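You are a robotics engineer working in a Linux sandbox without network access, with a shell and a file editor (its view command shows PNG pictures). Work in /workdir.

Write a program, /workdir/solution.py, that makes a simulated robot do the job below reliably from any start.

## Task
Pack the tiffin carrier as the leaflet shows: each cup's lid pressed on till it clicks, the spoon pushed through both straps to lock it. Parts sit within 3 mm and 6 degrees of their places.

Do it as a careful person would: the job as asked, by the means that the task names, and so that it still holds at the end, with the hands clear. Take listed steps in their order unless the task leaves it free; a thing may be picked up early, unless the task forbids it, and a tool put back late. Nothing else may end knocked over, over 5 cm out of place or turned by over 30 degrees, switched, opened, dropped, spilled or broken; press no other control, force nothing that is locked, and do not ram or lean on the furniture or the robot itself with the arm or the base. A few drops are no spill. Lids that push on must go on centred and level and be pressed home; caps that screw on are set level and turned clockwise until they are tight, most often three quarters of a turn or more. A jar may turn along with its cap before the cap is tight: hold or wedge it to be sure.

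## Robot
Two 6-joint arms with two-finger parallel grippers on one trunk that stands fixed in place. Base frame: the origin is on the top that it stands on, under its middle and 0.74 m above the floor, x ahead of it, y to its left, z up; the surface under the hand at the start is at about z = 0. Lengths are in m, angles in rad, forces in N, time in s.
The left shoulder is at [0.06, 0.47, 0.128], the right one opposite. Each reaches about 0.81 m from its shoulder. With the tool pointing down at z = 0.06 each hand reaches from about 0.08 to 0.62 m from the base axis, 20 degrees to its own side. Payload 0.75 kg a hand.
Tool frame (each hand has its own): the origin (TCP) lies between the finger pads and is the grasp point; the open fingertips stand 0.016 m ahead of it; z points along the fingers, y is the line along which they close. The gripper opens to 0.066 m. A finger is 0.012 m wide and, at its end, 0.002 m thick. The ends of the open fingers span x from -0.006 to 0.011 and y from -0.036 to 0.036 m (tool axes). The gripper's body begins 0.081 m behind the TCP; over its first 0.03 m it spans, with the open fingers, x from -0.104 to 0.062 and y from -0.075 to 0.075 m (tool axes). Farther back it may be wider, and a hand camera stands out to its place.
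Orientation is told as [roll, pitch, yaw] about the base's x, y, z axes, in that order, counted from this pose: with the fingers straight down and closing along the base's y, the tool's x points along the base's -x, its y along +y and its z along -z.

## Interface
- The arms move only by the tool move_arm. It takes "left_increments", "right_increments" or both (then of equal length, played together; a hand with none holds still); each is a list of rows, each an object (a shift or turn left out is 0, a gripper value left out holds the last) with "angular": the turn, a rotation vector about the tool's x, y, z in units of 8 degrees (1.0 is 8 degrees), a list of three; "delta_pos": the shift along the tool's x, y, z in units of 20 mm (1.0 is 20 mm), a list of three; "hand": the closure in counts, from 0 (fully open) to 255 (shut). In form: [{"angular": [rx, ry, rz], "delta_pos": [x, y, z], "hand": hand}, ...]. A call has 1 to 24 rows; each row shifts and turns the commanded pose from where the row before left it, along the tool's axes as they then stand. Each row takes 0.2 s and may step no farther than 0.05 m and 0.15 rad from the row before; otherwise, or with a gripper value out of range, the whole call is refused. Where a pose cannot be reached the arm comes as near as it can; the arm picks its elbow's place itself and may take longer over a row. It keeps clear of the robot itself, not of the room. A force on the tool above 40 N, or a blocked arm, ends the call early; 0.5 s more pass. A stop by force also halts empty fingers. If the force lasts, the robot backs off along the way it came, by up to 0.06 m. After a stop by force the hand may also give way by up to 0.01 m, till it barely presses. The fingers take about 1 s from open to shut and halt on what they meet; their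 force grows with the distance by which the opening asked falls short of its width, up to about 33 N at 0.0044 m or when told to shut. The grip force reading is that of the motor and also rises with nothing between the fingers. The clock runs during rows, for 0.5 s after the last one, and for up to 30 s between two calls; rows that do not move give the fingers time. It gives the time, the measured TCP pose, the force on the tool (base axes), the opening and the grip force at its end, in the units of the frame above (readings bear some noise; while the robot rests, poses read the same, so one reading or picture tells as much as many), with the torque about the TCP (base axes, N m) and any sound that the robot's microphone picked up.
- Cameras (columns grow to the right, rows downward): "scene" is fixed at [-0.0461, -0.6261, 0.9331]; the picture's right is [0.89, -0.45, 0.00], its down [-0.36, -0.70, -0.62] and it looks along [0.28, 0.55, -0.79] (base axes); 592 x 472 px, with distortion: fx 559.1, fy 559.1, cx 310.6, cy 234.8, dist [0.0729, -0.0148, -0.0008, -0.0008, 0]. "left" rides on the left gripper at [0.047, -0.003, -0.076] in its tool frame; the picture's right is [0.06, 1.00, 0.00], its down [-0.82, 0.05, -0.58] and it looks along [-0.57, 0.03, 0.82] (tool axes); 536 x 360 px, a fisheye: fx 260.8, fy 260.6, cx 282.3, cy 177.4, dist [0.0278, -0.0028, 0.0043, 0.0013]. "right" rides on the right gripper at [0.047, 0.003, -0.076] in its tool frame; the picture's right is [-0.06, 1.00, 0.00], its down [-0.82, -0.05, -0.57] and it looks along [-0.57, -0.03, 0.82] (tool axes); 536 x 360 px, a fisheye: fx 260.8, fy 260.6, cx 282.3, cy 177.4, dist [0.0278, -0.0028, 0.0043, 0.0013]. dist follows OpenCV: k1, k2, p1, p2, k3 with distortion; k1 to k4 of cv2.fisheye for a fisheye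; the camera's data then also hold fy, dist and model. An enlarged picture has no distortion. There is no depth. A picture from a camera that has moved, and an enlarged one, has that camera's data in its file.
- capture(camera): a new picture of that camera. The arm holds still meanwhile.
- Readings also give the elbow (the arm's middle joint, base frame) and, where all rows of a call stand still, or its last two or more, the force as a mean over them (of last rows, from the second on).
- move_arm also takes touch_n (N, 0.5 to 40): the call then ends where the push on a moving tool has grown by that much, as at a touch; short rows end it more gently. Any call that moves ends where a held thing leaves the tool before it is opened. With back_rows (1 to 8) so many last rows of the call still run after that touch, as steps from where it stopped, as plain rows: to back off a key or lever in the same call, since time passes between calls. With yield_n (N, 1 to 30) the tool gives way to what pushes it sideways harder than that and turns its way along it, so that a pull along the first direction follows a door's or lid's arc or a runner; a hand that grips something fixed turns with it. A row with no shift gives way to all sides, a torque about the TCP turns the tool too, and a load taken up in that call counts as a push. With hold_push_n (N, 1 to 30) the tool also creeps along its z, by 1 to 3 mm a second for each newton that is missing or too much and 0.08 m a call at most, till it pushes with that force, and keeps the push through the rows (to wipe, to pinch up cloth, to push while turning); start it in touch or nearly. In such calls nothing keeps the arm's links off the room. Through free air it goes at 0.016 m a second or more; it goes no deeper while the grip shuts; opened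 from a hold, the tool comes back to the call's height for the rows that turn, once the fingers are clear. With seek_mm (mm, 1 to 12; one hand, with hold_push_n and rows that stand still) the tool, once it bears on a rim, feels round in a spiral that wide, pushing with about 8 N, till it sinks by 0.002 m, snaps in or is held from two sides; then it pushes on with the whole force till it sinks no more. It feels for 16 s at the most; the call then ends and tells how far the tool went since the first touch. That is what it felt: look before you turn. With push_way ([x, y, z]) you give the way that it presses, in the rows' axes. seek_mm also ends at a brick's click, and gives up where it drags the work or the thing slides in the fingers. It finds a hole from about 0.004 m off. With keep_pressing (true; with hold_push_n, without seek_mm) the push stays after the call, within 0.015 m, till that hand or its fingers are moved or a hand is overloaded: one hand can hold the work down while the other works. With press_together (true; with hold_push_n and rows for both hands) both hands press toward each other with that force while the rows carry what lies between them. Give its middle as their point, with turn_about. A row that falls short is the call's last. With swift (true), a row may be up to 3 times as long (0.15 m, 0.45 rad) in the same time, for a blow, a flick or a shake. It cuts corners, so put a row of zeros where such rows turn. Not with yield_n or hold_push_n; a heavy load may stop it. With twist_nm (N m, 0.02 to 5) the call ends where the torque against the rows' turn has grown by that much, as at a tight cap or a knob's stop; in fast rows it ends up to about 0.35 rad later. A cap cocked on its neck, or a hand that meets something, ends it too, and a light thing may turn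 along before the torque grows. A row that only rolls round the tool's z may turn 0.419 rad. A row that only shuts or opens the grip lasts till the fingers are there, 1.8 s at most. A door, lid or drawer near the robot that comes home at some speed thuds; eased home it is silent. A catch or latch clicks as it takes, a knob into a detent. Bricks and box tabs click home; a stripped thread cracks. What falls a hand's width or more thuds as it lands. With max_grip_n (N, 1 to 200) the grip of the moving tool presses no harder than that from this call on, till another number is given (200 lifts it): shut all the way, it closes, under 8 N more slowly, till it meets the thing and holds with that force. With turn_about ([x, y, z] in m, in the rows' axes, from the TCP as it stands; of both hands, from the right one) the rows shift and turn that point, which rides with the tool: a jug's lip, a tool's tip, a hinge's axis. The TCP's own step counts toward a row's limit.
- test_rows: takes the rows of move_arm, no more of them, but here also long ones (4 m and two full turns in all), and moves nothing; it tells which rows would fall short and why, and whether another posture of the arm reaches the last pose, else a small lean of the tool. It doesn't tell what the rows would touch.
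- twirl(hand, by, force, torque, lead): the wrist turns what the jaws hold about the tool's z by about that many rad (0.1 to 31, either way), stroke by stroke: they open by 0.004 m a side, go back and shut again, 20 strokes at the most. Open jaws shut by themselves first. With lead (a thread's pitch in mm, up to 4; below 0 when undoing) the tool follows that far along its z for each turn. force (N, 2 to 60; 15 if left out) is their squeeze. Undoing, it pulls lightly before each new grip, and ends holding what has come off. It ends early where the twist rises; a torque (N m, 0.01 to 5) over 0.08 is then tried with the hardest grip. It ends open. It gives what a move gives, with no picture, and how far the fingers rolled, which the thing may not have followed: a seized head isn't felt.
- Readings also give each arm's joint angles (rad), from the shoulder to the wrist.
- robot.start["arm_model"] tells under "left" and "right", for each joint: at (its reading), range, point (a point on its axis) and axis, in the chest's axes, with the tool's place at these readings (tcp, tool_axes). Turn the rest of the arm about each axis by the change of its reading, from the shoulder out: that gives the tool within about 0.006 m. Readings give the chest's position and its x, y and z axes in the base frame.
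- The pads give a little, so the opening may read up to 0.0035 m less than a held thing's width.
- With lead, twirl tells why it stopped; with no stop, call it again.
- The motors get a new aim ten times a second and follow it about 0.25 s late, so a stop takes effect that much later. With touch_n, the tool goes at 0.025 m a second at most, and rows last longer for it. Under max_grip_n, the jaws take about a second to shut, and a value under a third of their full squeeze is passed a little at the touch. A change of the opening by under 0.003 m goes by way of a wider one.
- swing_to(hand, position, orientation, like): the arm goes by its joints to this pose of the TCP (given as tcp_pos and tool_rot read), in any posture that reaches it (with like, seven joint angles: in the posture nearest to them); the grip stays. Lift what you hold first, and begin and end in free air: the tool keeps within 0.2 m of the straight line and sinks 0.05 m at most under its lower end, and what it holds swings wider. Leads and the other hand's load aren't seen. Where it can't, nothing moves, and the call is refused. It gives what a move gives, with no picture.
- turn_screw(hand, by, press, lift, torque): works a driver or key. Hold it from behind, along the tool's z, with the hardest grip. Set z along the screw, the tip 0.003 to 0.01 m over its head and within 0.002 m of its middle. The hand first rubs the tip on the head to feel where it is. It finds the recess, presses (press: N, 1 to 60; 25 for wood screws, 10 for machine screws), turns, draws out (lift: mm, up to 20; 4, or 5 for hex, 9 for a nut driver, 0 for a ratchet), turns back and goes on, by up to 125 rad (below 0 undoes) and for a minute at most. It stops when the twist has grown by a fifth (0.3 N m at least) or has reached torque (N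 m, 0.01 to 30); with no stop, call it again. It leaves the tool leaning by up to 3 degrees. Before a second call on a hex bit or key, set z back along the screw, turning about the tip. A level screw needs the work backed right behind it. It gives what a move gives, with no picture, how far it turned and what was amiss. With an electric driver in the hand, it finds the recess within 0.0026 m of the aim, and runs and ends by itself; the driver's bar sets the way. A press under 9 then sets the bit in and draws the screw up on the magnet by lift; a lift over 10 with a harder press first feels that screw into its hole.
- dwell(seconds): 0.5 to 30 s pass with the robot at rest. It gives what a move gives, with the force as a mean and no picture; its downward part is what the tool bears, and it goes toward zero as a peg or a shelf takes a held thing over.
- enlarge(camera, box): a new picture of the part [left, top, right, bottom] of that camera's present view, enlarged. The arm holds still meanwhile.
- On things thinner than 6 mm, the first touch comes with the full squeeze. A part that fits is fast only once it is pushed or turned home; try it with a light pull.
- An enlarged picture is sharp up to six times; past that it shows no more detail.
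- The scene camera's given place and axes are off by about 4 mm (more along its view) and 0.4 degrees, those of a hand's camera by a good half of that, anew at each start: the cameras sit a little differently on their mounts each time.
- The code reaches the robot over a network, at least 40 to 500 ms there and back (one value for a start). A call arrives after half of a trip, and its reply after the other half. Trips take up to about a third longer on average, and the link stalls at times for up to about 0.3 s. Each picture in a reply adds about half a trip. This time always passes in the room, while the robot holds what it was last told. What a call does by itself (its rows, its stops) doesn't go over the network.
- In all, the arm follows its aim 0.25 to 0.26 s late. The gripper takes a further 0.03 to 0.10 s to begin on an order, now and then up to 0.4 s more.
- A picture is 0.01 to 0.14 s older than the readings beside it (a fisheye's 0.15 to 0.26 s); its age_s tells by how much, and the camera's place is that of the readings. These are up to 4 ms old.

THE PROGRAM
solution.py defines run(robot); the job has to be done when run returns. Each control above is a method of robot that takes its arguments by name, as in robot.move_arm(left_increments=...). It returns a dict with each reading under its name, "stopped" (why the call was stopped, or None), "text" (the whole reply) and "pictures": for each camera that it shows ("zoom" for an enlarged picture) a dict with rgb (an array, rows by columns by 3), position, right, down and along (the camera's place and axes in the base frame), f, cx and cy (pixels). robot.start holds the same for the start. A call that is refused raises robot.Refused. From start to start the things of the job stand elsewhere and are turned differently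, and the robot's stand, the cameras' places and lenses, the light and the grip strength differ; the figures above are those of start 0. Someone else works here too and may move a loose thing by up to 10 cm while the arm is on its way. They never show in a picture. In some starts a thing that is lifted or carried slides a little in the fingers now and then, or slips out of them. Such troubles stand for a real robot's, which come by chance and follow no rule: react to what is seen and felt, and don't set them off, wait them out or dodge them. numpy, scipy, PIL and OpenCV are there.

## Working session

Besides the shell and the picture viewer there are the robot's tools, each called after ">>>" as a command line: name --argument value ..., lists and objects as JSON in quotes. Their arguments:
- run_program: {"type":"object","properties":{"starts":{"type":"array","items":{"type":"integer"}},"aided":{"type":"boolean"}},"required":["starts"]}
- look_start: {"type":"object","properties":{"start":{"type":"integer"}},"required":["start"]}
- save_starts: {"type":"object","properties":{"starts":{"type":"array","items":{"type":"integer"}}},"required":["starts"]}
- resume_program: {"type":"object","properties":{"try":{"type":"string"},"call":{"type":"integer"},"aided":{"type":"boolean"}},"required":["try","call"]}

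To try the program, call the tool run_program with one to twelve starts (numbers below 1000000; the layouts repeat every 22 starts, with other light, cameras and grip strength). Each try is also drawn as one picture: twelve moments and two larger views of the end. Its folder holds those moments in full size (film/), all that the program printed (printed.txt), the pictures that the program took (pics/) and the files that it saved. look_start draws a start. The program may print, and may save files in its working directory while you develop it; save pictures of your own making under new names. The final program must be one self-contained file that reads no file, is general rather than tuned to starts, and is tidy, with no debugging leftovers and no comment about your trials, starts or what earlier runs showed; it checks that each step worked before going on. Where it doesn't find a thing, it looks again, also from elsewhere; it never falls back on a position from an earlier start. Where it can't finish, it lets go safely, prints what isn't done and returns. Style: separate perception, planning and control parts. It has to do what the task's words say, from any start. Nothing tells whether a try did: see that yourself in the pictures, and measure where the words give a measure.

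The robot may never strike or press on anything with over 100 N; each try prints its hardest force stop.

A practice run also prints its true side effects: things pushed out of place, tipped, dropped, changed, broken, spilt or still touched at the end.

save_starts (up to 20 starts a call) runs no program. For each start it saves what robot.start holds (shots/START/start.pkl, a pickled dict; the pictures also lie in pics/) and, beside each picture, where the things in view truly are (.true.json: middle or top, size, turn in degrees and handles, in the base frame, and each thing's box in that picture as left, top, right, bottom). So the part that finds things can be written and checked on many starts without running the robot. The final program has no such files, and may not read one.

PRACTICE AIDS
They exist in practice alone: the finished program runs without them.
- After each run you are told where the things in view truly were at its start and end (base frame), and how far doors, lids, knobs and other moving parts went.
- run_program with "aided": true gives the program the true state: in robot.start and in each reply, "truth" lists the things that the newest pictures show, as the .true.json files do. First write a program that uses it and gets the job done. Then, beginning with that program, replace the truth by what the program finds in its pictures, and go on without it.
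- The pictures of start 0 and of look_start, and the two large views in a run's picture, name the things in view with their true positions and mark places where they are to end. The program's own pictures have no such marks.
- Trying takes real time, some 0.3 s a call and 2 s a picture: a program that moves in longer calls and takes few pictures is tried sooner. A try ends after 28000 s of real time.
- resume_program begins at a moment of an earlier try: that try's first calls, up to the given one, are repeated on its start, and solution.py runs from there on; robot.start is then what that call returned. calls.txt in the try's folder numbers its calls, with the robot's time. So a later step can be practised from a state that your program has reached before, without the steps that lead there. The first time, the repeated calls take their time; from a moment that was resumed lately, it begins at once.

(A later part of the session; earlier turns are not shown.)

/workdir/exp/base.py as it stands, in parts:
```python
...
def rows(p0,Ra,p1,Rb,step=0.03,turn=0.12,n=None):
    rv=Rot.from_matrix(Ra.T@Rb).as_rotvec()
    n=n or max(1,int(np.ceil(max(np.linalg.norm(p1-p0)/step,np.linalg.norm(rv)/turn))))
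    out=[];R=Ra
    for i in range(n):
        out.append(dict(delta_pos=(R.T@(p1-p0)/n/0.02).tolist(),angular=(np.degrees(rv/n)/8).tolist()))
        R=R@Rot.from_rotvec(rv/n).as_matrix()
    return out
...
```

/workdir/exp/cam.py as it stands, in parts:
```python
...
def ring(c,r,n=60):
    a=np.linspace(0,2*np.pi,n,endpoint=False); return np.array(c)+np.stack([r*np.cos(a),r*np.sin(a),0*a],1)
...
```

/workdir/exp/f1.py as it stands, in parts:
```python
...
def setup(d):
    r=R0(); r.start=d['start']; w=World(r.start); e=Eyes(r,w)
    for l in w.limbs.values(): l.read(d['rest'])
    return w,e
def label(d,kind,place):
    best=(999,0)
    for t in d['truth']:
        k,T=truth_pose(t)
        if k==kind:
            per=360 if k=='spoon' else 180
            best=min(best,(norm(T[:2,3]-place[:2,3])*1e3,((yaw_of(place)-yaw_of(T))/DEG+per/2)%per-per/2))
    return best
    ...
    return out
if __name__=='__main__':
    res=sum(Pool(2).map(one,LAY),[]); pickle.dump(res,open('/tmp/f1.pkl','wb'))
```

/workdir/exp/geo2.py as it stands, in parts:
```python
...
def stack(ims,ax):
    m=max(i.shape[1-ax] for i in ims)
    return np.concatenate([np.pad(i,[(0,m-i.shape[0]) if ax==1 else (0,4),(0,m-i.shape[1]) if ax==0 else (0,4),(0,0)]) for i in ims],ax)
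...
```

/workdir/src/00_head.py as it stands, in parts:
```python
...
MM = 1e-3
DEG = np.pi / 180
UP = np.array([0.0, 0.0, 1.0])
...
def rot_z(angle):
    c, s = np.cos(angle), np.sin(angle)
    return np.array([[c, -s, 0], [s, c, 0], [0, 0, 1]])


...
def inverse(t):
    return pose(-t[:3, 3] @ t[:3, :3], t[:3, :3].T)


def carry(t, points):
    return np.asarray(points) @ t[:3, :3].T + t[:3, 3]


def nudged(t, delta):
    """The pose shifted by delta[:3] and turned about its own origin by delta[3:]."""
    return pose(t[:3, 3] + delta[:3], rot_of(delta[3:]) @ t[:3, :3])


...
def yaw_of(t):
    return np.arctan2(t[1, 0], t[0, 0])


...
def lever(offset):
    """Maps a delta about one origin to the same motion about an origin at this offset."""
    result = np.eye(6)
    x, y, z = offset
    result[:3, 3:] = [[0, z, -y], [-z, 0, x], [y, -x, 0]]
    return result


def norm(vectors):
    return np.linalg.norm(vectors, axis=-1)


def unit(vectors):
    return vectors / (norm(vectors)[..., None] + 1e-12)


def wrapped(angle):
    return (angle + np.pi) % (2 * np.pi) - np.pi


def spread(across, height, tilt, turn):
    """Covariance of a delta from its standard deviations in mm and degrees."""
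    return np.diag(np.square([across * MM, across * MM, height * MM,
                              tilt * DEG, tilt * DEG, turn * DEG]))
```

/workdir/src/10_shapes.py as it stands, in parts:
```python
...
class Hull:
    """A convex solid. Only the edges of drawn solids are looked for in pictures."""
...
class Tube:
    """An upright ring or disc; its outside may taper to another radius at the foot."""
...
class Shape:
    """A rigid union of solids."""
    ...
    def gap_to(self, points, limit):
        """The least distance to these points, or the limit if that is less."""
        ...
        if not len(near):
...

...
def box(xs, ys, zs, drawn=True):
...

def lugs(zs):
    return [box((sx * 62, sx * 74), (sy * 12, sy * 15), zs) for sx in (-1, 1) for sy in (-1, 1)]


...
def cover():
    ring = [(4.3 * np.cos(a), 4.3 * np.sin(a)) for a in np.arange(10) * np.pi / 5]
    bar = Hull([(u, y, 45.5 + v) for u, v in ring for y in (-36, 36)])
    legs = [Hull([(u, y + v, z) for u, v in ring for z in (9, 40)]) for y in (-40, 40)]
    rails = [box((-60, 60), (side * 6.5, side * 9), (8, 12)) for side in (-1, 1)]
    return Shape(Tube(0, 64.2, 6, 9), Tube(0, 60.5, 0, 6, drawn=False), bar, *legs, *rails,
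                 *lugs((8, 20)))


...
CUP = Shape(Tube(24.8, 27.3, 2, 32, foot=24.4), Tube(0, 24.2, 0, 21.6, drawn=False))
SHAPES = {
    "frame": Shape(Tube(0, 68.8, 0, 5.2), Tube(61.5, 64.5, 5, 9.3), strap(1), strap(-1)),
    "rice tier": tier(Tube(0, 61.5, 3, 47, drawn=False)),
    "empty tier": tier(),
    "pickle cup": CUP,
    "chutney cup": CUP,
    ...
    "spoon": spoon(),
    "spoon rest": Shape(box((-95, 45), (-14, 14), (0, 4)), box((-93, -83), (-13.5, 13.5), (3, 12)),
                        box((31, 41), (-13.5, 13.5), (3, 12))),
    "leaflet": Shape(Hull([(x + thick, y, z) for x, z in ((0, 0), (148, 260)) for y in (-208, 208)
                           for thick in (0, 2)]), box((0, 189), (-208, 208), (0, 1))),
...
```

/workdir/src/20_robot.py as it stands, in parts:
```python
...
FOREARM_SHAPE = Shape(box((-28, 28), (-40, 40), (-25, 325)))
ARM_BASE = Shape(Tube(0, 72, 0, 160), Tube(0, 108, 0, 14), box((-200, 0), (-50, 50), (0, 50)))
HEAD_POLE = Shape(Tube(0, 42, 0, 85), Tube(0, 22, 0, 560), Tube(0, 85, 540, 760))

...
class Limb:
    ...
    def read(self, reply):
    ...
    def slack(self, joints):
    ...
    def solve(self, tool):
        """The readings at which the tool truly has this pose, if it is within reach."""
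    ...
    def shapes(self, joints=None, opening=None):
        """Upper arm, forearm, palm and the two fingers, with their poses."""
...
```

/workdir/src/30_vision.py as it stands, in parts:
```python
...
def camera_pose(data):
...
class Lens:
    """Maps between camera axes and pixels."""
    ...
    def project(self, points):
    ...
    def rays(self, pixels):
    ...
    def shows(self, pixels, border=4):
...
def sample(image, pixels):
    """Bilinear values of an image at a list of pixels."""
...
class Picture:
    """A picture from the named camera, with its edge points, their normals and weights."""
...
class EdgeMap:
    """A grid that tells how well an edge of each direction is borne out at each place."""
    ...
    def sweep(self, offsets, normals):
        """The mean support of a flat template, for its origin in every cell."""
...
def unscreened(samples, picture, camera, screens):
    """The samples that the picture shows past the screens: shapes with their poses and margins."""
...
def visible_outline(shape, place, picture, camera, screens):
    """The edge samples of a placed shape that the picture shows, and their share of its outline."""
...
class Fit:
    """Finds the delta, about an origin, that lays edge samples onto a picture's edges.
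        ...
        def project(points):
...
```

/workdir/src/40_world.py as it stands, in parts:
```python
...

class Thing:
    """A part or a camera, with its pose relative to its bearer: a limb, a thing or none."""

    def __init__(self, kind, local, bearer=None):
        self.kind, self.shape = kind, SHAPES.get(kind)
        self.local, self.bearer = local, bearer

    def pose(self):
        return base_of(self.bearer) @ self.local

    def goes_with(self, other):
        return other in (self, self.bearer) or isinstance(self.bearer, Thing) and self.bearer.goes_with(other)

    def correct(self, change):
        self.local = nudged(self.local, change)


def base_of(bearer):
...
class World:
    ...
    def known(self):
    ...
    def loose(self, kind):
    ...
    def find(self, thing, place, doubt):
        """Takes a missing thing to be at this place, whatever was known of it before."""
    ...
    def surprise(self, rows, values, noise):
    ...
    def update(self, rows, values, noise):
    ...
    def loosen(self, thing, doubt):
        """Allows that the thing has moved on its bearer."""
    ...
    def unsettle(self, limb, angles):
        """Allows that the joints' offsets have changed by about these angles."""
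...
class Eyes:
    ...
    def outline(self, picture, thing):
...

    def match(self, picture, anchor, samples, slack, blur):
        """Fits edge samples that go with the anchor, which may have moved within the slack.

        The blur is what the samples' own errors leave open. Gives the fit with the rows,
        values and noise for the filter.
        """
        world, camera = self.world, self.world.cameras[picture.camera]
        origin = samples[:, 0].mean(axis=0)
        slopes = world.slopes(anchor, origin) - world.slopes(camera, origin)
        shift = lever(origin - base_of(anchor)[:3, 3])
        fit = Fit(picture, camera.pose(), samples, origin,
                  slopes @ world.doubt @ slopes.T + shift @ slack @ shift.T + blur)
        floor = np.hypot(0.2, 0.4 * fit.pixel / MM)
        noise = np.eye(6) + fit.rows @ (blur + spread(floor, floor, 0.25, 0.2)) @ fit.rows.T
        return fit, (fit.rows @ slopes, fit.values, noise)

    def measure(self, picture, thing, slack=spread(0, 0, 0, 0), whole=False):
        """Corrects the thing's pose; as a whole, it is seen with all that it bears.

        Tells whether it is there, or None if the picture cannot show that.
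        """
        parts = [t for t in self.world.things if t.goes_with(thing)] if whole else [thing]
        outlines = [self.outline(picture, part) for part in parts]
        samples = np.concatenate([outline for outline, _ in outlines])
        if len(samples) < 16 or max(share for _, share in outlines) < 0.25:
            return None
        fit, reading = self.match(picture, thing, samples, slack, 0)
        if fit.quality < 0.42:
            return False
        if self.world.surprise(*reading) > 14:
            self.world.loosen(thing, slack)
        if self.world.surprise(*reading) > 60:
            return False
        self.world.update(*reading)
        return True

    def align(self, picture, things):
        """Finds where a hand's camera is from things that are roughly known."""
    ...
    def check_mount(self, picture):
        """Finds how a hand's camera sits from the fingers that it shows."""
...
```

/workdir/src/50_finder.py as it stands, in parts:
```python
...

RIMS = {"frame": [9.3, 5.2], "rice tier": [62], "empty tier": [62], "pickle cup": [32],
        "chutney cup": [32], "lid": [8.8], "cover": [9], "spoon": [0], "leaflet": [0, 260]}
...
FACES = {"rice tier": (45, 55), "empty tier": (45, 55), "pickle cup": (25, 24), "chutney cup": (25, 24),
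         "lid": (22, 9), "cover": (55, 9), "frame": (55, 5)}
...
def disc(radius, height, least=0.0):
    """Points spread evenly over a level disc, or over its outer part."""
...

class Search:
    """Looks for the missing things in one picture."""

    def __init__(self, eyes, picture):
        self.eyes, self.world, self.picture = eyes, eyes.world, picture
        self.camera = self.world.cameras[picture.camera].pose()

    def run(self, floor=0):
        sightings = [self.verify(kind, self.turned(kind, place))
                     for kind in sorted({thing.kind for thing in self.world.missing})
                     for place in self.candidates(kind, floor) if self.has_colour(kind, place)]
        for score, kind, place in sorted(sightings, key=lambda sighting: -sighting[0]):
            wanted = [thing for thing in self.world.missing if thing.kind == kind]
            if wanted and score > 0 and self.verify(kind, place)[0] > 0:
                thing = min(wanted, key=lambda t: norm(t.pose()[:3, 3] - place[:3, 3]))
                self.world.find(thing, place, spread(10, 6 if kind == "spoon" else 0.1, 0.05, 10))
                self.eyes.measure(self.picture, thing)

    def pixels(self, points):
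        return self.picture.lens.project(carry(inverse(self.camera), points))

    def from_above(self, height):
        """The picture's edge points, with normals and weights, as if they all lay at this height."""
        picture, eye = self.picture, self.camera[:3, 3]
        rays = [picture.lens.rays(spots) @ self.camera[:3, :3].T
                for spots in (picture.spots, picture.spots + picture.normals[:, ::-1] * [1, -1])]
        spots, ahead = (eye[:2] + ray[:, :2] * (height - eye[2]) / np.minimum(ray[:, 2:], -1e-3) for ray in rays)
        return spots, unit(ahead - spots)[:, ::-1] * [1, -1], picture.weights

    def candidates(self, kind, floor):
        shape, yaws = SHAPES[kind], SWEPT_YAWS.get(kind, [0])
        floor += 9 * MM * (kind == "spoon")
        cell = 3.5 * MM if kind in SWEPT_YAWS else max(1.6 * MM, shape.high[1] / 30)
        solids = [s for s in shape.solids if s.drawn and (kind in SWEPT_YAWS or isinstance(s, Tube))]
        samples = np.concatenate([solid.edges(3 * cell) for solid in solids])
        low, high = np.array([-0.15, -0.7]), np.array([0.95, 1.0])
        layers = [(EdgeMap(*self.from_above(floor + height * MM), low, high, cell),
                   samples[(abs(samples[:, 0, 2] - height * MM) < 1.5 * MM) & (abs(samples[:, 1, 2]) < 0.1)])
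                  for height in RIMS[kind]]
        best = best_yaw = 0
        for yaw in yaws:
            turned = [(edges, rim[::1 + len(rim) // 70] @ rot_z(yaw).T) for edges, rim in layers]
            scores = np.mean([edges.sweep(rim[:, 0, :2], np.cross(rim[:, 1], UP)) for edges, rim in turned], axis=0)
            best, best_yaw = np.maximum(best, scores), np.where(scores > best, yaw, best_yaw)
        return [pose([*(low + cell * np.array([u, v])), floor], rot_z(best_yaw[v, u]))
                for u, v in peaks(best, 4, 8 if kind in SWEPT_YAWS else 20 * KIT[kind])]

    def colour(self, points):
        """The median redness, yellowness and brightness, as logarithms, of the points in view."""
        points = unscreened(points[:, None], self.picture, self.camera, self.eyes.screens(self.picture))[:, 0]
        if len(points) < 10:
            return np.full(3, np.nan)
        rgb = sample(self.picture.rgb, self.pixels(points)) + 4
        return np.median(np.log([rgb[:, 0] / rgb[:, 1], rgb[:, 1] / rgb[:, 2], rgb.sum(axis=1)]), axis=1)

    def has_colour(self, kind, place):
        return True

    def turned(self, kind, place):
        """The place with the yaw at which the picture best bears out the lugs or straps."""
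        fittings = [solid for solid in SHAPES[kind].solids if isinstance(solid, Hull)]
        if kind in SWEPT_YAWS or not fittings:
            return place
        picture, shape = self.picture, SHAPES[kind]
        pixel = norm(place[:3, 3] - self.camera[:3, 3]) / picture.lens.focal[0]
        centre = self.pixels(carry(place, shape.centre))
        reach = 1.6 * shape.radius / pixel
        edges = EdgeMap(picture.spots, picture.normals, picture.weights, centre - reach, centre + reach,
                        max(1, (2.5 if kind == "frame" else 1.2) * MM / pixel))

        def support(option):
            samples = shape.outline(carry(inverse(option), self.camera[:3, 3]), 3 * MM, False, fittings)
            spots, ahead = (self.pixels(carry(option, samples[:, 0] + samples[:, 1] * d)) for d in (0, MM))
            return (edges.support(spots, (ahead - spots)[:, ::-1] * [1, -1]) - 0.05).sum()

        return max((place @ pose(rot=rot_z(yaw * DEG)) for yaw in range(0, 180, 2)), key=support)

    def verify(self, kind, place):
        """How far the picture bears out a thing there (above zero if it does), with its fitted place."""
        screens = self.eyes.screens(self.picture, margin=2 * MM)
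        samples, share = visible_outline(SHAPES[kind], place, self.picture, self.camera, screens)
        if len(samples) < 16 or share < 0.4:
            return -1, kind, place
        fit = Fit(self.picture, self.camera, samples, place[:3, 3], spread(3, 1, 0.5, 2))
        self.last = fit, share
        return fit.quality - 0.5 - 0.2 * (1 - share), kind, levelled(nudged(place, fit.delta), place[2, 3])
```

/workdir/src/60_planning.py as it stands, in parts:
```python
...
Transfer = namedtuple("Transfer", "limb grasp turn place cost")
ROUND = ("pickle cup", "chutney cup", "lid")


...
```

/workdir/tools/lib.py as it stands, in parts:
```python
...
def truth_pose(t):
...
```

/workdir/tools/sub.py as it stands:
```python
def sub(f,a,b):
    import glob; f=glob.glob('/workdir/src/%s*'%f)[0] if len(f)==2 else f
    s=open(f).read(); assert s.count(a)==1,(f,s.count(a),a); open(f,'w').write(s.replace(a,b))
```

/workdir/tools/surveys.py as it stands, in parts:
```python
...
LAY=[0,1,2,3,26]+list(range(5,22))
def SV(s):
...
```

View /workdir/v/a.png

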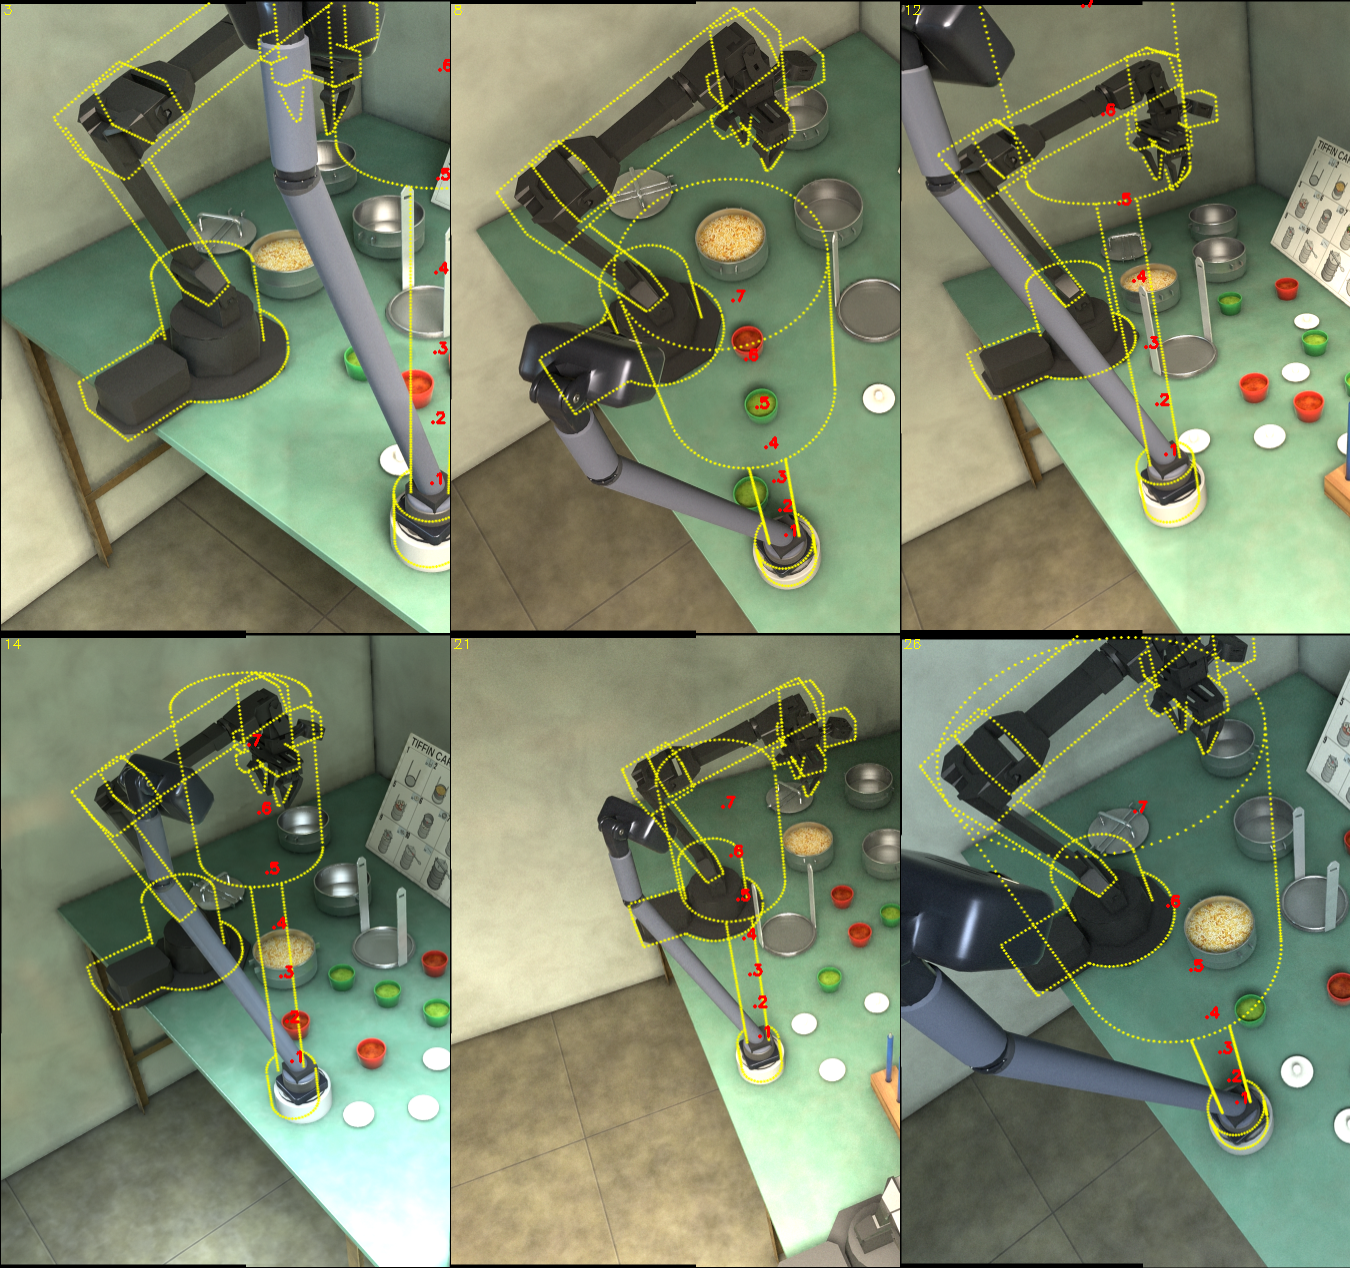

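```bash
cd /workdir && grep -A22 "take cover" runs/010_start10/dev.txt | grep "grip 0"; python3 - <<'E'
exec(open('/workdir/exp/f1.py').read().split("def one")[0])
pts={'knee':{3:(297,181),8:(156,470),12:(41,184),14:(163,251),21:(187,269),26:(93,419)},
'neck':{3:(283,42),8:(125,428),14:(150,183),21:(171,224),26:(10,352)},
'head':{8:(148,362),14:(175,160),21:(190,188),26:(50,275)},
'foot':{3:(431,480),8:(336,532),12:(268,455),14:(299,432),21:(308,408),26:(337,470)}}
for n,o in pts.items():
    A=0;b=0
    for s,uv in o.items():
        m=SV(s)['mosaic']; c=camera_pose(m); r=unit(Lens(m).rays([np.multiply(uv,2)])[0]@c[:3,:3].T); M=np.eye(3)-np.outer(r,r); A=A+M; b=b+M@c[:3,3]
    print(n,np.linalg.solve(A,b)*1e3)
E
```

```text
298   468   grip 0.0 -> 8.1 32.8
knee [-157.63   -2.35  564.96]
neck [-158.42   -4.89  666.44]
head [-113.51   26.47  676.34]
foot [ 5.42 -1.54 94.26]
```

```bash
cd /workdir && python3 - <<'E'
exec(open('/workdir/tools/sub.py').read())
sub('20','''ARM_BASE = Shape(Tube(0, 72, 0, 160), Tube(0, 108, 0, 14), box((-200, 0), (-50, 50), (0, 50)))
HEAD_POLE = Shape(Tube(0, 42, 0, 85), Tube(0, 22, 0, 560), Tube(0, 85, 540, 760))''','''ARM_BASE = Shape(Tube(0, 48, 0, 150), Tube(0, 70, 0, 80), Tube(0, 108, 0, 14),
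                 box((-200, 0), (-50, 50), (0, 50)))
HEAD_POLE = Shape(Tube(0, 52, 0, 45), Tube(0, 42, 0, 90), box((-185, -75), (-70, 90), (560, 730)),
                  Hull([(x + u, v, z) for u, v in ring(20) for x, z in ((5, 90), (-158, 565))]))''')
sub('10','''def lugs(zs):''','''def ring(radius):
    return [(radius * np.cos(a), radius * np.sin(a)) for a in np.arange(10) * np.pi / 5]


def lugs(zs):''')
sub('10','''    ring = [(4.3 * np.cos(a), 4.3 * np.sin(a)) for a in np.arange(10) * np.pi / 5]
    bar = Hull([(u, y, 45.5 + v) for u, v in ring for y in (-36, 36)])
    legs = [Hull([(u, y + v, z) for u, v in ring for z in (9, 40)]) for y in (-40, 40)]
    rails = [box((-60, 60), (side * 6.5, side * 9), (8, 12)) for side in (-1, 1)]
    return Shape(Tube(0, 64.2, 6, 9), Tube(0, 60.5, 0, 6, drawn=False), bar, *legs, *rails,
                 *lugs((8, 20)))''','''    bar = Hull([(u, y, 46 + v) for u, v in ring(3.5) for y in (-35, 35)])
    legs = [Hull([(u, y + v, z) for u, v in ring(3.5) for z in (9, 40)]) for y in (-38.3, 38.3)]
    rails = [box((-50, 50), (side * 6.7, side * 9.2), (8, 10.7)) for side in (-1, 1)]
    return Shape(Tube(0, 64, 7.3, 9), Tube(0, 60, 0, 7.3, drawn=False), bar, *legs, *rails,
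                 *lugs((8, 19)))''')
s=open('src/50_finder.py').read()
s=s[:s.index('class Search:')]+'''class Search:
    """Looks for the missing things in one picture."""

    def __init__(self, eyes, picture):
        self.eyes, self.world, self.picture = eyes, eyes.world, picture
        self.camera = self.world.cameras[picture.camera].pose()

    def run(self, floor=0):
        """Takes in the best sightings first; each of them then hides the edges that it explains."""
        sightings = [(*self.sighting(kind, place), kind)
                     for kind in sorted({thing.kind for thing in self.world.missing})
                     for place in self.candidates(kind, floor) if self.has_colour(kind, place)]
        for score, place, kind in sorted(sightings, key=lambda sighting: -sighting[0]):
            wanted = [thing for thing in self.world.missing if thing.kind == kind]
            if wanted and score > 0 and self.verify(kind, place)[0] > 0 and self.has_room(kind, place):
                thing = min(wanted, key=lambda t: norm(t.pose()[:3, 3] - place[:3, 3]))
                self.world.find(thing, place, spread(15, 6 if kind == "spoon" else 0.1, 0.05, 10))
                self.eyes.measure(self.picture, thing)

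    def check_yaw(self, thing):
        """Corrects the yaw of a known thing whose lugs were mistaken from afar."""
        score, place = self.sighting(thing.kind, thing.pose(), [thing])
        turn = wrapped(2 * yaw_of(inverse(thing.pose()) @ place)) / 2
        if abs(turn) > 8 * DEG and score > max(0, self.verify(thing.kind, thing.pose(), [thing])[0] + 0.02):
            thing.local = thing.local @ pose(rot=rot_z(turn))
            self.world.loosen(thing, spread(0, 0, 0, 3))

    def pixels(self, points):
        return self.picture.lens.project(carry(inverse(self.camera), points))

    def from_above(self, height):
        """The picture's edge points, with normals and weights, as if they all lay at this height."""
        picture, eye = self.picture, self.camera[:3, 3]
        rays = [picture.lens.rays(spots) @ self.camera[:3, :3].T
                for spots in (picture.spots, picture.spots + picture.normals[:, ::-1] * [1, -1])]
        spots, ahead = (eye[:2] + ray[:, :2] * (height - eye[2]) / np.minimum(ray[:, 2:], -1e-3) for ray in rays)
        return spots, unit(ahead - spots)[:, ::-1] * [1, -1], picture.weights

    def candidates(self, kind, floor):
        shape, yaws = SHAPES[kind], SWEPT_YAWS.get(kind, [0])
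        floor += 9 * MM * (kind == "spoon")
        cell = 3.5 * MM if kind in SWEPT_YAWS else max(1.6 * MM, shape.high[1] / 30)
        solids = [s for s in shape.solids if s.drawn and (kind in SWEPT_YAWS or isinstance(s, Tube))]
        samples = np.concatenate([solid.edges(3 * cell) for solid in solids])
        layers = [(EdgeMap(*self.from_above(floor + height * MM), *TABLE, cell),
                   samples[(abs(samples[:, 0, 2] - height * MM) < 1.5 * MM) & (abs(samples[:, 1, 2]) < 0.1)])
                  for height in RIMS[kind]]
        best = best_yaw = 0
        for yaw in yaws:
            turned = [(edges, rim[::1 + len(rim) // 70] @ rot_z(yaw).T) for edges, rim in layers]
            scores = np.mean([edges.sweep(rim[:, 0, :2], np.cross(rim[:, 1], UP)) for edges, rim in turned], axis=0)
            best, best_yaw = np.maximum(best, scores), np.where(scores > best, yaw, best_yaw)
        return [pose([*(TABLE[0] + cell * np.array([u, v])), floor], rot_z(best_yaw[v, u]))
                for u, v in peaks(best, 4, 8 if kind in SWEPT_YAWS else 60 if kind in ROUND else 16)]

    def colour(self, points):
        """Redness, yellowness and brightness, as logarithms, in the upper middle of their range."""
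        points = unscreened(points[:, None], self.picture, self.camera, self.eyes.screens(self.picture))[:, 0]
        if len(points) < 10:
            return np.full(3, np.nan)
        red, green, blue = sample(self.picture.rgb, self.pixels(points)).T + 4
        return np.percentile(np.log([red / green, green / blue, red + green + blue]), 60, axis=1)

    def has_colour(self, kind, place):
        if kind not in FACES:
            return True
        red, yellow, bright = self.colour(carry(place, disc(*FACES[kind])))
        if kind == "pickle cup":
            return red > 0.4
        if kind == "chutney cup":
            return red < 0 and yellow > 0.55
        if kind == "rice tier":
            return -0.05 < red < 0.4 and yellow > 0.28
        grey = abs(red) < 0.2 and yellow < 0.26
        return grey and (kind != "lid" or bright > self.colour(carry(place, disc(55, 0, 0.5)))[2] + 0.15)

    def has_room(self, kind, place):
        core = carry(place, SHAPES[kind].centre + 0.8 * (SHAPES[kind].skin - SHAPES[kind].centre))
        return all(t.shape.gap_to(carry(inverse(t.pose()), core), MM) > 0
                   for t in self.world.known() if t.bearer is None)

    def sighting(self, kind, place, without=()):
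        """The best score and place among the likeliest yaws."""
        return max((self.verify(kind, option, without) for option in self.turns(kind, place)),
                   key=lambda result: result[0])

    def turns(self, kind, place):
        """The place at the yaws at which the picture best bears out the lugs or straps."""
        picture, shape = self.picture, SHAPES[kind]
        if kind in SWEPT_YAWS or kind in ROUND:
            return [place]
        fittings = [solid for solid in shape.solids if isinstance(solid, Hull)]
        pixel = norm(carry(place, shape.centre) - self.camera[:3, 3]) / picture.lens.focal[0]
        centre, reach = self.pixels(carry(place, shape.centre)), 1.6 * shape.radius / pixel
        edges = EdgeMap(picture.spots, picture.normals, picture.weights, centre - reach, centre + reach,
                        max(1, (2.5 if kind == "frame" else 1.2) * MM / pixel))

        def support(option):
            samples = shape.outline(carry(inverse(option), self.camera[:3, 3]), 3 * MM, False, fittings)
            spots, ahead = (self.pixels(carry(option, samples[:, 0] + samples[:, 1] * d)) for d in (0, MM))
            return (edges.support(spots, (ahead - spots)[:, ::-1] * [1, -1]) - 0.05).sum()

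        options = [place @ pose(rot=rot_z(yaw * DEG)) for yaw in range(0, 180, 3)]
        scores = np.array([support(option) for option in options])
        tops = np.flatnonzero((scores >= np.roll(scores, 1)) & (scores >= np.roll(scores, -1)))
        return [options[k] for k in tops[np.argsort(-scores[tops])[:3]]]

    def verify(self, kind, place, without=()):
        """How well the picture bears out a thing there (above zero if it does), with the fitted place."""
        screens = self.eyes.screens(self.picture, without, margin=2 * MM)
        samples, share = visible_outline(SHAPES[kind], place, self.picture, self.camera, screens)
        if len(samples) < 16 or share < 0.4:
            return -1, place
        fit = Fit(self.picture, self.camera, samples, place[:3, 3], spread(3, 0.1, 0.5, 2))
        return fit.quality - 0.55 - 0.2 * (1 - share), nudged(place, fit.delta * [1, 1, 0, 0, 0, 1])


'''
s=s.replace('RIMS = {','TABLE = np.array([[-0.15, -0.7], [0.95, 1.0]])\nRIMS = {')
open('src/50_finder.py','w').write(s)
sub('60','ROUND = ("pickle cup", "chutney cup", "lid")\n','')
sub('10','KIT = {','ROUND = ("pickle cup", "chutney cup", "lid")\nKIT = {')
sub('40','''        if len(samples) < 16 or max(share for _, share in outlines) < 0.25:
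            return None
        fit, reading = self.match(picture, thing, samples, slack, 0)
        if fit.quality < 0.42:
            return False
''','''        if len(samples) < 16 or max(share for _, share in outlines) < 0.15:
            return None
        fit, reading = self.match(picture, thing, samples, STILL, 0)
        if slack.any():
            wide_fit, wide_reading = self.match(picture, thing, samples, slack, 0)
            if wide_fit.quality > fit.quality + 0.03:
                fit, reading = wide_fit, wide_reading
        if fit.quality < 0.42:
            return False
''')
s=open('src/40_world.py').read().replace('spread(0, 0, 0, 0)','STILL').replace('class Thing:','STILL = spread(0, 0, 0, 0)\n\n\nclass Thing:'); open('src/40_world.py','w').write(s)
E
cat > exp/f6.py <<'E'
exec(open('/workdir/exp/f1.py').read().split("def one")[0])
def report(d,w,things):
    out=[]
    for t in things:
        dist,yaw=label(d,t.kind,t.pose())
        if t.kind=='leaflet': continue
        if dist>25: out.append(f'{t.kind}?{(t.pose()[:2,3]*1e3).round()}')
        elif t.kind not in ROUND and abs(yaw)>5: out.append(f'{t.kind} yaw {yaw:.0f}')
    return out
def calibrate(w,e,pic):
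    e.check_mount(pic); e.align(pic,w.known())
    return [e.measure(pic,t) for t in sorted(w.known(),key=lambda t:norm(t.pose()[:3,3]-w.limbs[pic.camera].pose()[:3,3]))]
def one(s):
    d=SV(s); w,e=setup(d); pic=Picture(d['mosaic'],'scene'); t0=time.time(); Search(e,pic).run()
    r=report(d,w,w.things); nl=sum(x.startswith('lid?') for x in r)
    msg=f'{s}: {time.time()-t0:.0f}s lids+{nl} {[x for x in r if not x.startswith("lid?")]} miss {[t.kind for t in w.missing]}'
    for k in (0,2,3,4,5):
        rep,name,data=d['views'][k]
        for l in w.limbs.values(): l.read(rep); w.unsettle(l,np.full(6,.002))
        pic=Picture(data,name); res=calibrate(w,e,pic); msg+=f' {res.count(True)}/{res.count(False)}'
        if w.missing:
            before=list(w.missing); Search(e,pic).run(); new=[t for t in before if t not in w.missing]
            if new: msg+=f' v{k}:{[t.kind for t in new]}{report(d,w,new)}'
    errs=[label(d,t.kind,t.pose())[0] for t in w.things]; errs=[x for x in errs if x<25]
    print(msg,'| left',[t.kind for t in w.missing],'err %.1f/%.1f'%(np.mean(errs),max(errs)),'spoon z %.1f'%(w.loose('spoon')[0].pose()[2,3]*1e3),flush=True)
if __name__=='__main__': Pool(2).map(one,[int(a) for a in sys.argv[1:]] or LAY,1)
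E
export OMP_NUM_THREADS=1 OPENBLAS_NUM_THREADS=1; time python3 exp/f6.py
```

```text
1: 7s lids+2 ['rice tier yaw -21'] miss [] 5/0 2/0 14/0 16/1 11/1 | left [] err 7.2/10.3 spoon z 14.7
0: 8s lids+2 [] miss [] 6/0 4/0 13/0 12/0 7/1 | left [] err 5.1/7.9 spoon z 11.2
2: 8s lids+2 [] miss [] 11/0 5/0 15/0 15/0 11/0 | left [] err 7.0/9.1 spoon z 14.7
3: 7s lids+2 [] miss ['empty tier', 'chutney cup', 'lid'] 10/0 6/0 10/0 v3:['chutney cup'][] 11/0 v4:['lid'][] 5/0 | left ['empty tier'] err 4.7/11.8 spoon z 13.5
26: 7s lids+2 [] miss [] 10/0 6/0 12/0 11/0 7/0 | left [] err 3.0/7.1 spoon z 10.3
5: 9s lids+2 [] miss [] 8/0 5/0 10/1 9/0 7/1 | left [] err 12.0/16.2 spoon z 10.5
6: 7s lids+2 ['empty tier yaw -8'] miss [] 8/0 5/0 13/0 11/0 11/0 | left [] err 2.9/4.7 spoon z 12.2
7: 9s lids+2 [] miss ['rice tier'] 8/0 2/0 v2:['rice tier'][] 13/0 12/1 11/0 | left [] err 6.1/8.8 spoon z 14.7
8: 7s lids+2 ['empty tier yaw -23'] miss [] 10/0 8/0 10/0 13/0 6/0 | left [] err 4.1/8.6 spoon z 12.9
10: 8s lids+2 [] miss [] 6/0 5/0 13/0 12/0 12/0 | left [] err 12.3/15.2 spoon z 11.4
9: 8s lids+2 ['empty tier yaw -22'] miss ['cover'] 10/0 5/0 13/0 11/0 7/0 | left ['cover'] err 3.5/4.5 spoon z 16.1
12: 7s lids+2 [] miss [] 13/0 8/0 13/0 12/0 3/0 | left [] err 7.4/9.9 spoon z 16.8
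11: 9s lids+2 [] miss ['empty tier'] 10/1 5/0 10/1 11/1 9/0 | left ['empty tier'] err 2.4/6.7 spoon z 11.0
13: 9s lids+2 [] miss [] 9/0 3/0 12/0 13/0 12/0 | left [] err 6.1/7.4 spoon z 9.9
14: 6s lids+2 [] miss ['cover'] 10/0 4/0 v2:['cover'][] 14/0 12/1 7/0 | left [] err 14.8/19.5 spoon z 12.6
15: 8s lids+2 [] miss [] 10/0 5/0 12/0 12/0 7/0 | left [] err 7.0/8.5 spoon z 14.4
16: 8s lids+2 [] miss ['cover'] 9/0 5/0 v2:['cover'][] 13/0 14/1 8/0 | left [] err 5.4/11.1 spoon z 14.1
17: 8s lids+2 [] miss [] 3/1 2/0 14/0 14/0 13/0 | left [] err 1.7/2.7 spoon z 16.1
18: 9s lids+2 ['empty tier yaw -30'] miss [] 8/0 4/0 11/0 14/0 10/1 | left [] err 15.2/16.8 spoon z 9.8
19: 9s lids+2 [] miss [] 10/0 4/0 12/0 14/0 9/0 | left [] err 1.9/4.6 spoon z 9.7
20: 9s lids+2 [] miss [] 8/0 4/0 13/0 13/0 10/0 | left [] err 6.6/9.3 spoon z 8.3
21: 7s lids+2 [] miss [] 12/2 5/1 12/0 12/0 5/0 | left [] err 2.3/7.5 spoon z 6.8
real	1m55.593s
user	3m42.702s
sys	0m1.193s
```

```bash
cd /workdir && python3 - <<'E'
exec(open('/workdir/tools/sub.py').read())
s=open('src/40_world.py').read()
a=s.index('    def match(self'); b=s.index('    def measure(self')
s=s[:a]+'''    def match(self, picture, anchor, samples, slack):
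        """Fits edge samples that go with the anchor, which may have moved within the slack."""
        world, camera = self.world, self.world.cameras[picture.camera]
        origin = samples[:, 0].mean(axis=0)
        slopes = world.slopes(anchor, origin) - world.slopes(camera, origin)
        shift = lever(origin - base_of(anchor)[:3, 3])
        return Fit(picture, camera.pose(), samples, origin,
                   slopes @ world.doubt @ slopes.T + shift @ slack @ shift.T)

    def reading(self, fit, anchor, blur=STILL):
        """Rows, values and noise for the filter; the blur is what the samples' own errors leave open."""
        camera = self.world.cameras[fit.picture.camera]
        slopes = self.world.slopes(anchor, fit.origin) - self.world.slopes(camera, fit.origin)
        floor = np.hypot(0.2, 0.4 * fit.pixel / MM)
        noise = np.eye(6) + fit.rows @ (blur + spread(floor, floor, 0.25, 0.2)) @ fit.rows.T
        return fit.rows @ slopes, fit.values, noise

    def measure(self, picture, thing, slack=STILL, whole=False):
        """Corrects the thing's pose; as a whole, it is seen with all that it bears.

        Tells whether it is there, or None if the picture cannot show that.
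        """
        parts = [t for t in self.world.known() if t.goes_with(thing)] if whole else [thing]
        outlines = [self.outline(picture, part) for part in parts]
        samples = np.concatenate([outline for outline, _ in outlines])
        if len(samples) < 16 or max(share for _, share in outlines) < 0.15:
            return None
        fit = self.match(picture, thing, samples, STILL)
        if slack.any():
            wider = self.match(picture, thing, samples, slack)
            fit = wider if wider.quality > fit.quality + 0.03 else fit
        if fit.quality < 0.42:
            return False
        reading = self.reading(fit, thing)
        if self.world.surprise(*reading) > 14:
            self.world.loosen(thing, slack)
        if self.world.surprise(*reading) > 60:
            return False
        self.world.update(*reading)
        return True

    def align(self, picture):
        """Finds where a hand's camera is from all the things that are roughly known."""
        limb = self.world.limbs[picture.camera]
        samples = np.concatenate([self.outline(picture, thing)[0] for thing in self.world.known()
                                  if not thing.goes_with(limb)] + [np.zeros((0, 4, 3))])
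        if len(samples) > 30:
            fit = self.match(picture, None, samples, spread(2, 2, 0.1, 0.1))
            reading = self.reading(fit, None, spread(2, 2, 0.5, 0.5))
            if fit.quality > 0.3 and self.world.surprise(*reading) < 30:
                self.world.update(*reading)

    def check_mount(self, picture):
        """Finds how a hand's camera sits from the fingers that it shows."""
        limb, camera = self.world.limbs[picture.camera], self.world.cameras[picture.camera]
        samples = np.concatenate([visible_outline(*finger, picture, camera.pose(), [])[0]
                                  for finger in limb.shapes()[3:]])
        blur = spread(0.2, 0.3, 0.3, 0.3)
        fit = self.match(picture, limb, samples, blur)
        reading = self.reading(fit, limb, blur)
        if fit.quality > 0.5 and self.world.surprise(*reading) < 30:
            self.world.update(*reading)


'''
open('src/40_world.py','w').write(s)
s=open('src/50_finder.py').read()
a=s.index('    def run(self'); b=s.index('    def pixels(self')
s=s[:a]+'''    def run(self, floor=0):
        """Takes in the best sightings first; each of them then hides the edges that it explains."""
        world = self.world
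        sightings = [self.sighting(kind, place) for kind in sorted({thing.kind for thing in world.missing})
                     for place in self.candidates(kind, floor) if self.has_colour(kind, place)]
        for _, kind, place, _ in sorted((s for s in sightings if s.score > 0), key=lambda s: -s.score):
            wanted = [thing for thing in world.missing if thing.kind == kind]
            again = wanted and self.has_room(kind, place) and self.verify(kind, place)
            if again and again.score > 0:
                thing = min(wanted, key=lambda t: norm(t.pose()[:3, 3] - place[:3, 3]))
                world.find(thing, place, spread(200, 6 if kind == "spoon" else 0.1, 0.05, 30))
                world.update(*self.eyes.reading(again.fit, thing))

    def check_yaw(self, thing):
        """Corrects the yaw of a known thing whose lugs were mistaken from afar."""
        best = self.sighting(thing.kind, thing.pose(), [thing])
        turn = wrapped(2 * yaw_of(inverse(thing.pose()) @ best.place)) / 2
        if abs(turn) > 5 * DEG and best.score > max(0, self.verify(thing.kind, thing.pose(), [thing]).score):
            thing.local = thing.local @ pose(rot=rot_z(turn))
            self.world.loosen(thing, spread(1, 0, 0, 5))

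    def rods(self):
        """The places of the upright blue rods that the picture shows."""
        red, green, blue = np.moveaxis(cv2.GaussianBlur(self.picture.rgb, (0, 0), 1) + 4.0, 2, 0)
        bluish = np.pad((blue > 1.12 * green) & (blue > 1.5 * red), 2).astype(np.float32)
        grid = np.stack(np.meshgrid(*(np.arange(*span, 3 * MM) for span in TABLE.T), 0), axis=-1)[:, :, 0]
        share = np.mean([sample(bluish, self.pixels(grid.reshape(-1, 3) + UP * z) + 2)
                         for z in np.linspace(40, 135, 9) * MM], axis=0).reshape(grid.shape[:2])
        return [pose(grid[v, u]) for u, v in peaks(cv2.GaussianBlur(share, (0, 0), 1), 8, 8) if share[v, u] > 0.7]

'''+s[b:]
s=s.replace('key=lambda result: result[0])','key=lambda sighting: sighting.score)')
s=s.replace('return -1, place','return Sighting(-1, kind, place, None)')
s=s.replace('''        return fit.quality - 0.55 - 0.2 * (1 - share), nudged(place, fit.delta * [1, 1, 0, 0, 0, 1])''','''        score = fit.quality - 0.55 - 0.2 * (1 - share)
        return Sighting(score, kind, nudged(place, fit.delta * [1, 1, 0, 0, 0, 1]), fit)''')
s=s.replace('TABLE = np','Sighting = namedtuple("Sighting", "score kind place fit")\nTABLE = np')
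open('src/50_finder.py','w').write(s)
sub('10','SHAPES = {','ROD = Shape(Tube(0, 16, 0, 160), Tube(0, 45, 0, 32))\nSPOON_REST = Shape(box((-95, 45), (-14, 14), (0, 4)), box((-93, -83), (-13.5, 13.5), (3, 11.5)),\n                   box((31, 41), (-13.5, 13.5), (3, 11.5)))\nSHAPES = {')
sub('10','''    "spoon rest": Shape(box((-95, 45), (-14, 14), (0, 4)), box((-93, -83), (-13.5, 13.5), (3, 12)),
                        box((31, 41), (-13.5, 13.5), (3, 12))),
''','')
s=open('exp/f6.py').read().replace('e.align(pic,w.known())','e.align(pic)')
s=s.replace("    r=report(d,w,w.things);","    rods=[(p[:2,3]*1e3).round().astype(int).tolist() for p in Search(e,pic).rods()]; r=report(d,w,w.things);")
s=s.replace("        if w.missing:","        if k==4: rods=sorted(rods,key=lambda p:-p[1]),sorted([(p[:2,3]*1e3).round().astype(int).tolist() for p in Search(e,pic).rods()],key=lambda p:-p[1])\n        if w.missing:")
s=s.replace("print(msg,'| left'","print(s,str(rods).replace(' ',''),'| left'")
open('exp/f6.py','w').write(s)
E
export OMP_NUM_THREADS=1 OPENBLAS_NUM_THREADS=1; time python3 exp/f6.py
```

```text
1 ([],[]) | left [] err 12.3/20.8 spoon z 8.3
0 ([[234,-367],[243,-415]],[[201,-340],[210,-394]]) | left [] err 7.9/16.8 spoon z 6.9
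2 ([[261,-370],[252,-421],[261,-481]],[[189,-328],[174,-385]]) | left [] err 9.3/18.1 spoon z 6.9
3 ([[291,-199],[288,-256],[258,-316]],[[198,-148],[198,-211],[198,-280]]) | left ['empty tier'] err 5.5/17.5 spoon z 3.7
26 ([[255,-259],[258,-316],[264,-373]],[[207,-214],[207,-271],[210,-334],[204,-385]]) | left [] err 5.3/20.2 spoon z 5.6
5 ([],[[183,-331],[174,-385]]) | left [] err 9.1/14.6 spoon z 6.3
6 ([[237,-355],[249,-403],[243,-463]],[[195,-334],[198,-385]]) | left [] err 4.0/7.5 spoon z 4.4
7 ([[288,-358],[300,-406]],[[195,-337],[198,-385]]) | left [] err 9.1/22.3 spoon z 7.9
8 ([],[[216,-163],[213,-211],[213,-277],[207,-334]]) | left [] err 12.2/19.6 spoon z 12.2
10 ([[246,-349],[252,-397],[249,-460]],[[192,-340],[189,-391]]) | left [] err 9.8/18.7 spoon z 6.1
9 ([[237,-259],[246,-316]],[[204,-208],[213,-271],[213,-328]]) | left ['cover'] err 2.3/7.8 spoon z 16.3
12 ([[258,-124],[255,-181],[258,-235],[252,-295]],[[201,-127],[195,-220],[192,-280]]) | left [] err 6.5/10.9 spoon z 17.0
11 ([],[[207,-157],[207,-214],[204,-274]]) | left ['empty tier'] err 7.3/17.4 spoon z 7.4
13 ([],[[183,-328]]) | left [] err 8.2/10.3 spoon z 6.6
14 ([[258,-229],[261,-280],[258,-337]],[[204,-220],[201,-280],[198,-346],[204,-397]]) | left [] err 12.3/15.3 spoon z 11.6
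15 ([],[[204,-217],[204,-277],[201,-337],[207,-388]]) | left [] err 7.9/9.8 spoon z 13.3
16 ([[258,-220],[255,-277],[258,-331],[255,-388]],[[201,-148],[201,-217],[198,-280],[195,-343]]) | left [] err 9.3/17.7 spoon z 13.6
17 ([[210,-430]],[]) | left [] err 2.4/7.7 spoon z 14.8
18 ([[252,-349],[267,-400],[267,-457]],[[180,-319]]) | left [] err 7.6/17.0 spoon z 10.4
19 ([[231,-382]],[[198,-343],[204,-394]]) | left [] err 7.3/17.7 spoon z 12.8
20 ([[237,-349],[240,-397],[240,-460]],[[186,-331],[186,-388]]) | left [] err 6.2/8.6 spoon z 7.1
21 ([[249,-106],[249,-160],[249,-214],[249,-268]],[[207,-136],[204,-202],[204,-268]]) | left [] err 4.9/13.6 spoon z 4.0
real	1m42.471s
user	3m18.417s
sys	0m1.482s
```

```bash
cd /workdir && cat > exp/f7.py <<'E'
exec(open('/workdir/exp/f6.py').read().split("def one")[0])
def rigid(d,w):
    A=[];B=[];N=[]
    for t in w.known():
        for u in d['truth']:
            k,T=truth_pose(u)
            if k==t.kind and norm(T[:2,3]-t.pose()[:2,3])<.035: A.append(complex(*t.pose()[:2,3])); B.append(complex(*T[:2,3])); N.append(k)
    A=np.array(A)*1e3;B=np.array(B)*1e3; a=A-A.mean(); b=B-B.mean(); g=(a*b.conj()).sum()/(b*b.conj()).sum(); r=abs(a-b*g)
    return 'shift %.1f rot %.2f scale %.4f res %.1f/%.1f %s spoonz %.1f'%(abs(A.mean()-B.mean()),np.angle(g)/DEG,abs(g),r.mean(),r.max(),N[r.argmax()],w.loose('spoon')[0].pose()[2,3]*1e3)
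if __name__=='__main__':
  for s in map(int,sys.argv[1:]):
    d=SV(s); w,e=setup(d); pic=Picture(d['mosaic'],'scene'); Search(e,pic).run(); print(s,rigid(d,w))
    for k in (0,2,3,4,5):
        rep,name,data=d['views'][k]
        for l in w.limbs.values(): l.read(rep); w.unsettle(l,np.full(6,.002))
        pic=Picture(data,name); res=calibrate(w,e,pic); print('  ',k,f'{res.count(True)}/{res.count(False)}',rigid(d,w))
E
export OMP_NUM_THREADS=1 OPENBLAS_NUM_THREADS=1; python3 exp/f7.py 3 26 > /tmp/a.txt & python3 exp/f7.py 0 21; wait; cat /tmp/a.txt
```

```text
Traceback (most recent call last):
Traceback (most recent call last):
  File "/workdir/exp/f7.py", line 1, in <module>
    exec(open('/workdir/exp/f6.py').read().split("def one")[0])
    ~~~~^^^^^^^^^^^^^^^^^^^^^^^^^^^^^^^^^^^^^^^^^^^^^^^^^^^^^^^
  File "<string>", line 1
    exec(open('/workdir/exp/f1.py').read().split("
                                                 ^
SyntaxError: unterminated string literal (detected at line 1)
  File "/workdir/exp/f7.py", line 1, in <module>
    exec(open('/workdir/exp/f6.py').read().split("def one")[0])
    ~~~~^^^^^^^^^^^^^^^^^^^^^^^^^^^^^^^^^^^^^^^^^^^^^^^^^^^^^^^
  File "<string>", line 1
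    exec(open('/workdir/exp/f1.py').read().split("
                                                 ^
SyntaxError: unterminated string literal (detected at line 1)
```

```bash
cd /workdir && sed -i '1s/split("def one")/split("\\ndef one")/' exp/f7.py; export OMP_NUM_THREADS=1 OPENBLAS_NUM_THREADS=1; python3 exp/f7.py 3 26 > /tmp/a.txt & python3 exp/f7.py 0 21; wait; cat /tmp/a.txt
```

```text
0 shift 5.7 rot 0.48 scale 1.0158 res 5.1/12.3 chutney cup spoonz 10.0
   0 6/0 shift 5.7 rot 0.70 scale 1.0152 res 4.8/12.3 chutney cup spoonz 9.9
   2 3/1 shift 5.4 rot 0.72 scale 1.0153 res 4.8/12.3 chutney cup spoonz 9.9
   3 7/6 shift 5.1 rot 0.70 scale 1.0145 res 4.7/11.9 chutney cup spoonz 9.7
   4 10/2 shift 4.6 rot 0.65 scale 1.0145 res 4.6/11.9 chutney cup spoonz 9.6
   5 7/1 shift 3.9 rot 0.68 scale 1.0143 res 4.7/12.1 chutney cup spoonz 6.9
21 shift 5.2 rot 0.49 scale 0.9910 res 7.0/25.7 lid spoonz 9.1
   0 11/3 shift 5.6 rot 0.48 scale 0.9920 res 6.9/25.6 lid spoonz 9.3
   2 5/1 shift 5.5 rot 0.51 scale 0.9924 res 6.9/25.6 lid spoonz 9.4
   3 7/4 shift 6.3 rot 0.56 scale 0.9913 res 6.8/25.3 lid spoonz 5.0
   4 6/6 shift 4.1 rot 0.41 scale 0.9919 res 6.7/25.1 lid spoonz 4.2
   5 2/4 shift 3.0 rot 0.29 scale 0.9921 res 6.7/24.9 lid spoonz 4.0
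3 shift 7.8 rot 1.18 scale 0.9969 res 5.3/12.6 pickle cup spoonz 7.9
   0 8/2 shift 7.9 rot 1.06 scale 0.9972 res 5.1/12.7 pickle cup spoonz 8.1
   2 6/0 shift 7.6 rot 1.01 scale 0.9975 res 5.0/12.7 pickle cup spoonz 8.1
   3 8/2 shift 7.7 rot 1.17 scale 0.9990 res 5.7/12.0 pickle cup spoonz -0.4
   4 9/1 shift 6.8 rot 1.03 scale 0.9995 res 5.6/12.1 pickle cup spoonz -0.7
   5 4/1 shift 4.5 rot 0.77 scale 0.9981 res 4.9/12.6 pickle cup spoonz 3.6
26 shift 3.2 rot 0.68 scale 0.9912 res 5.3/18.5 pickle cup spoonz 12.1
   0 8/2 shift 3.5 rot 0.55 scale 0.9927 res 5.3/18.1 pickle cup spoonz 12.0
   2 6/0 shift 3.6 rot 0.53 scale 0.9925 res 5.3/18.0 pickle cup spoonz 11.8
   3 7/5 shift 3.6 rot 0.49 scale 0.9930 res 5.3/17.9 pickle cup spoonz 11.8
   4 9/2 shift 3.4 rot 0.46 scale 0.9934 res 5.2/17.9 pickle cup spoonz 12.1
   5 6/2 shift 3.3 rot 0.36 scale 0.9934 res 5.3/17.3 pickle cup spoonz 5.6
```

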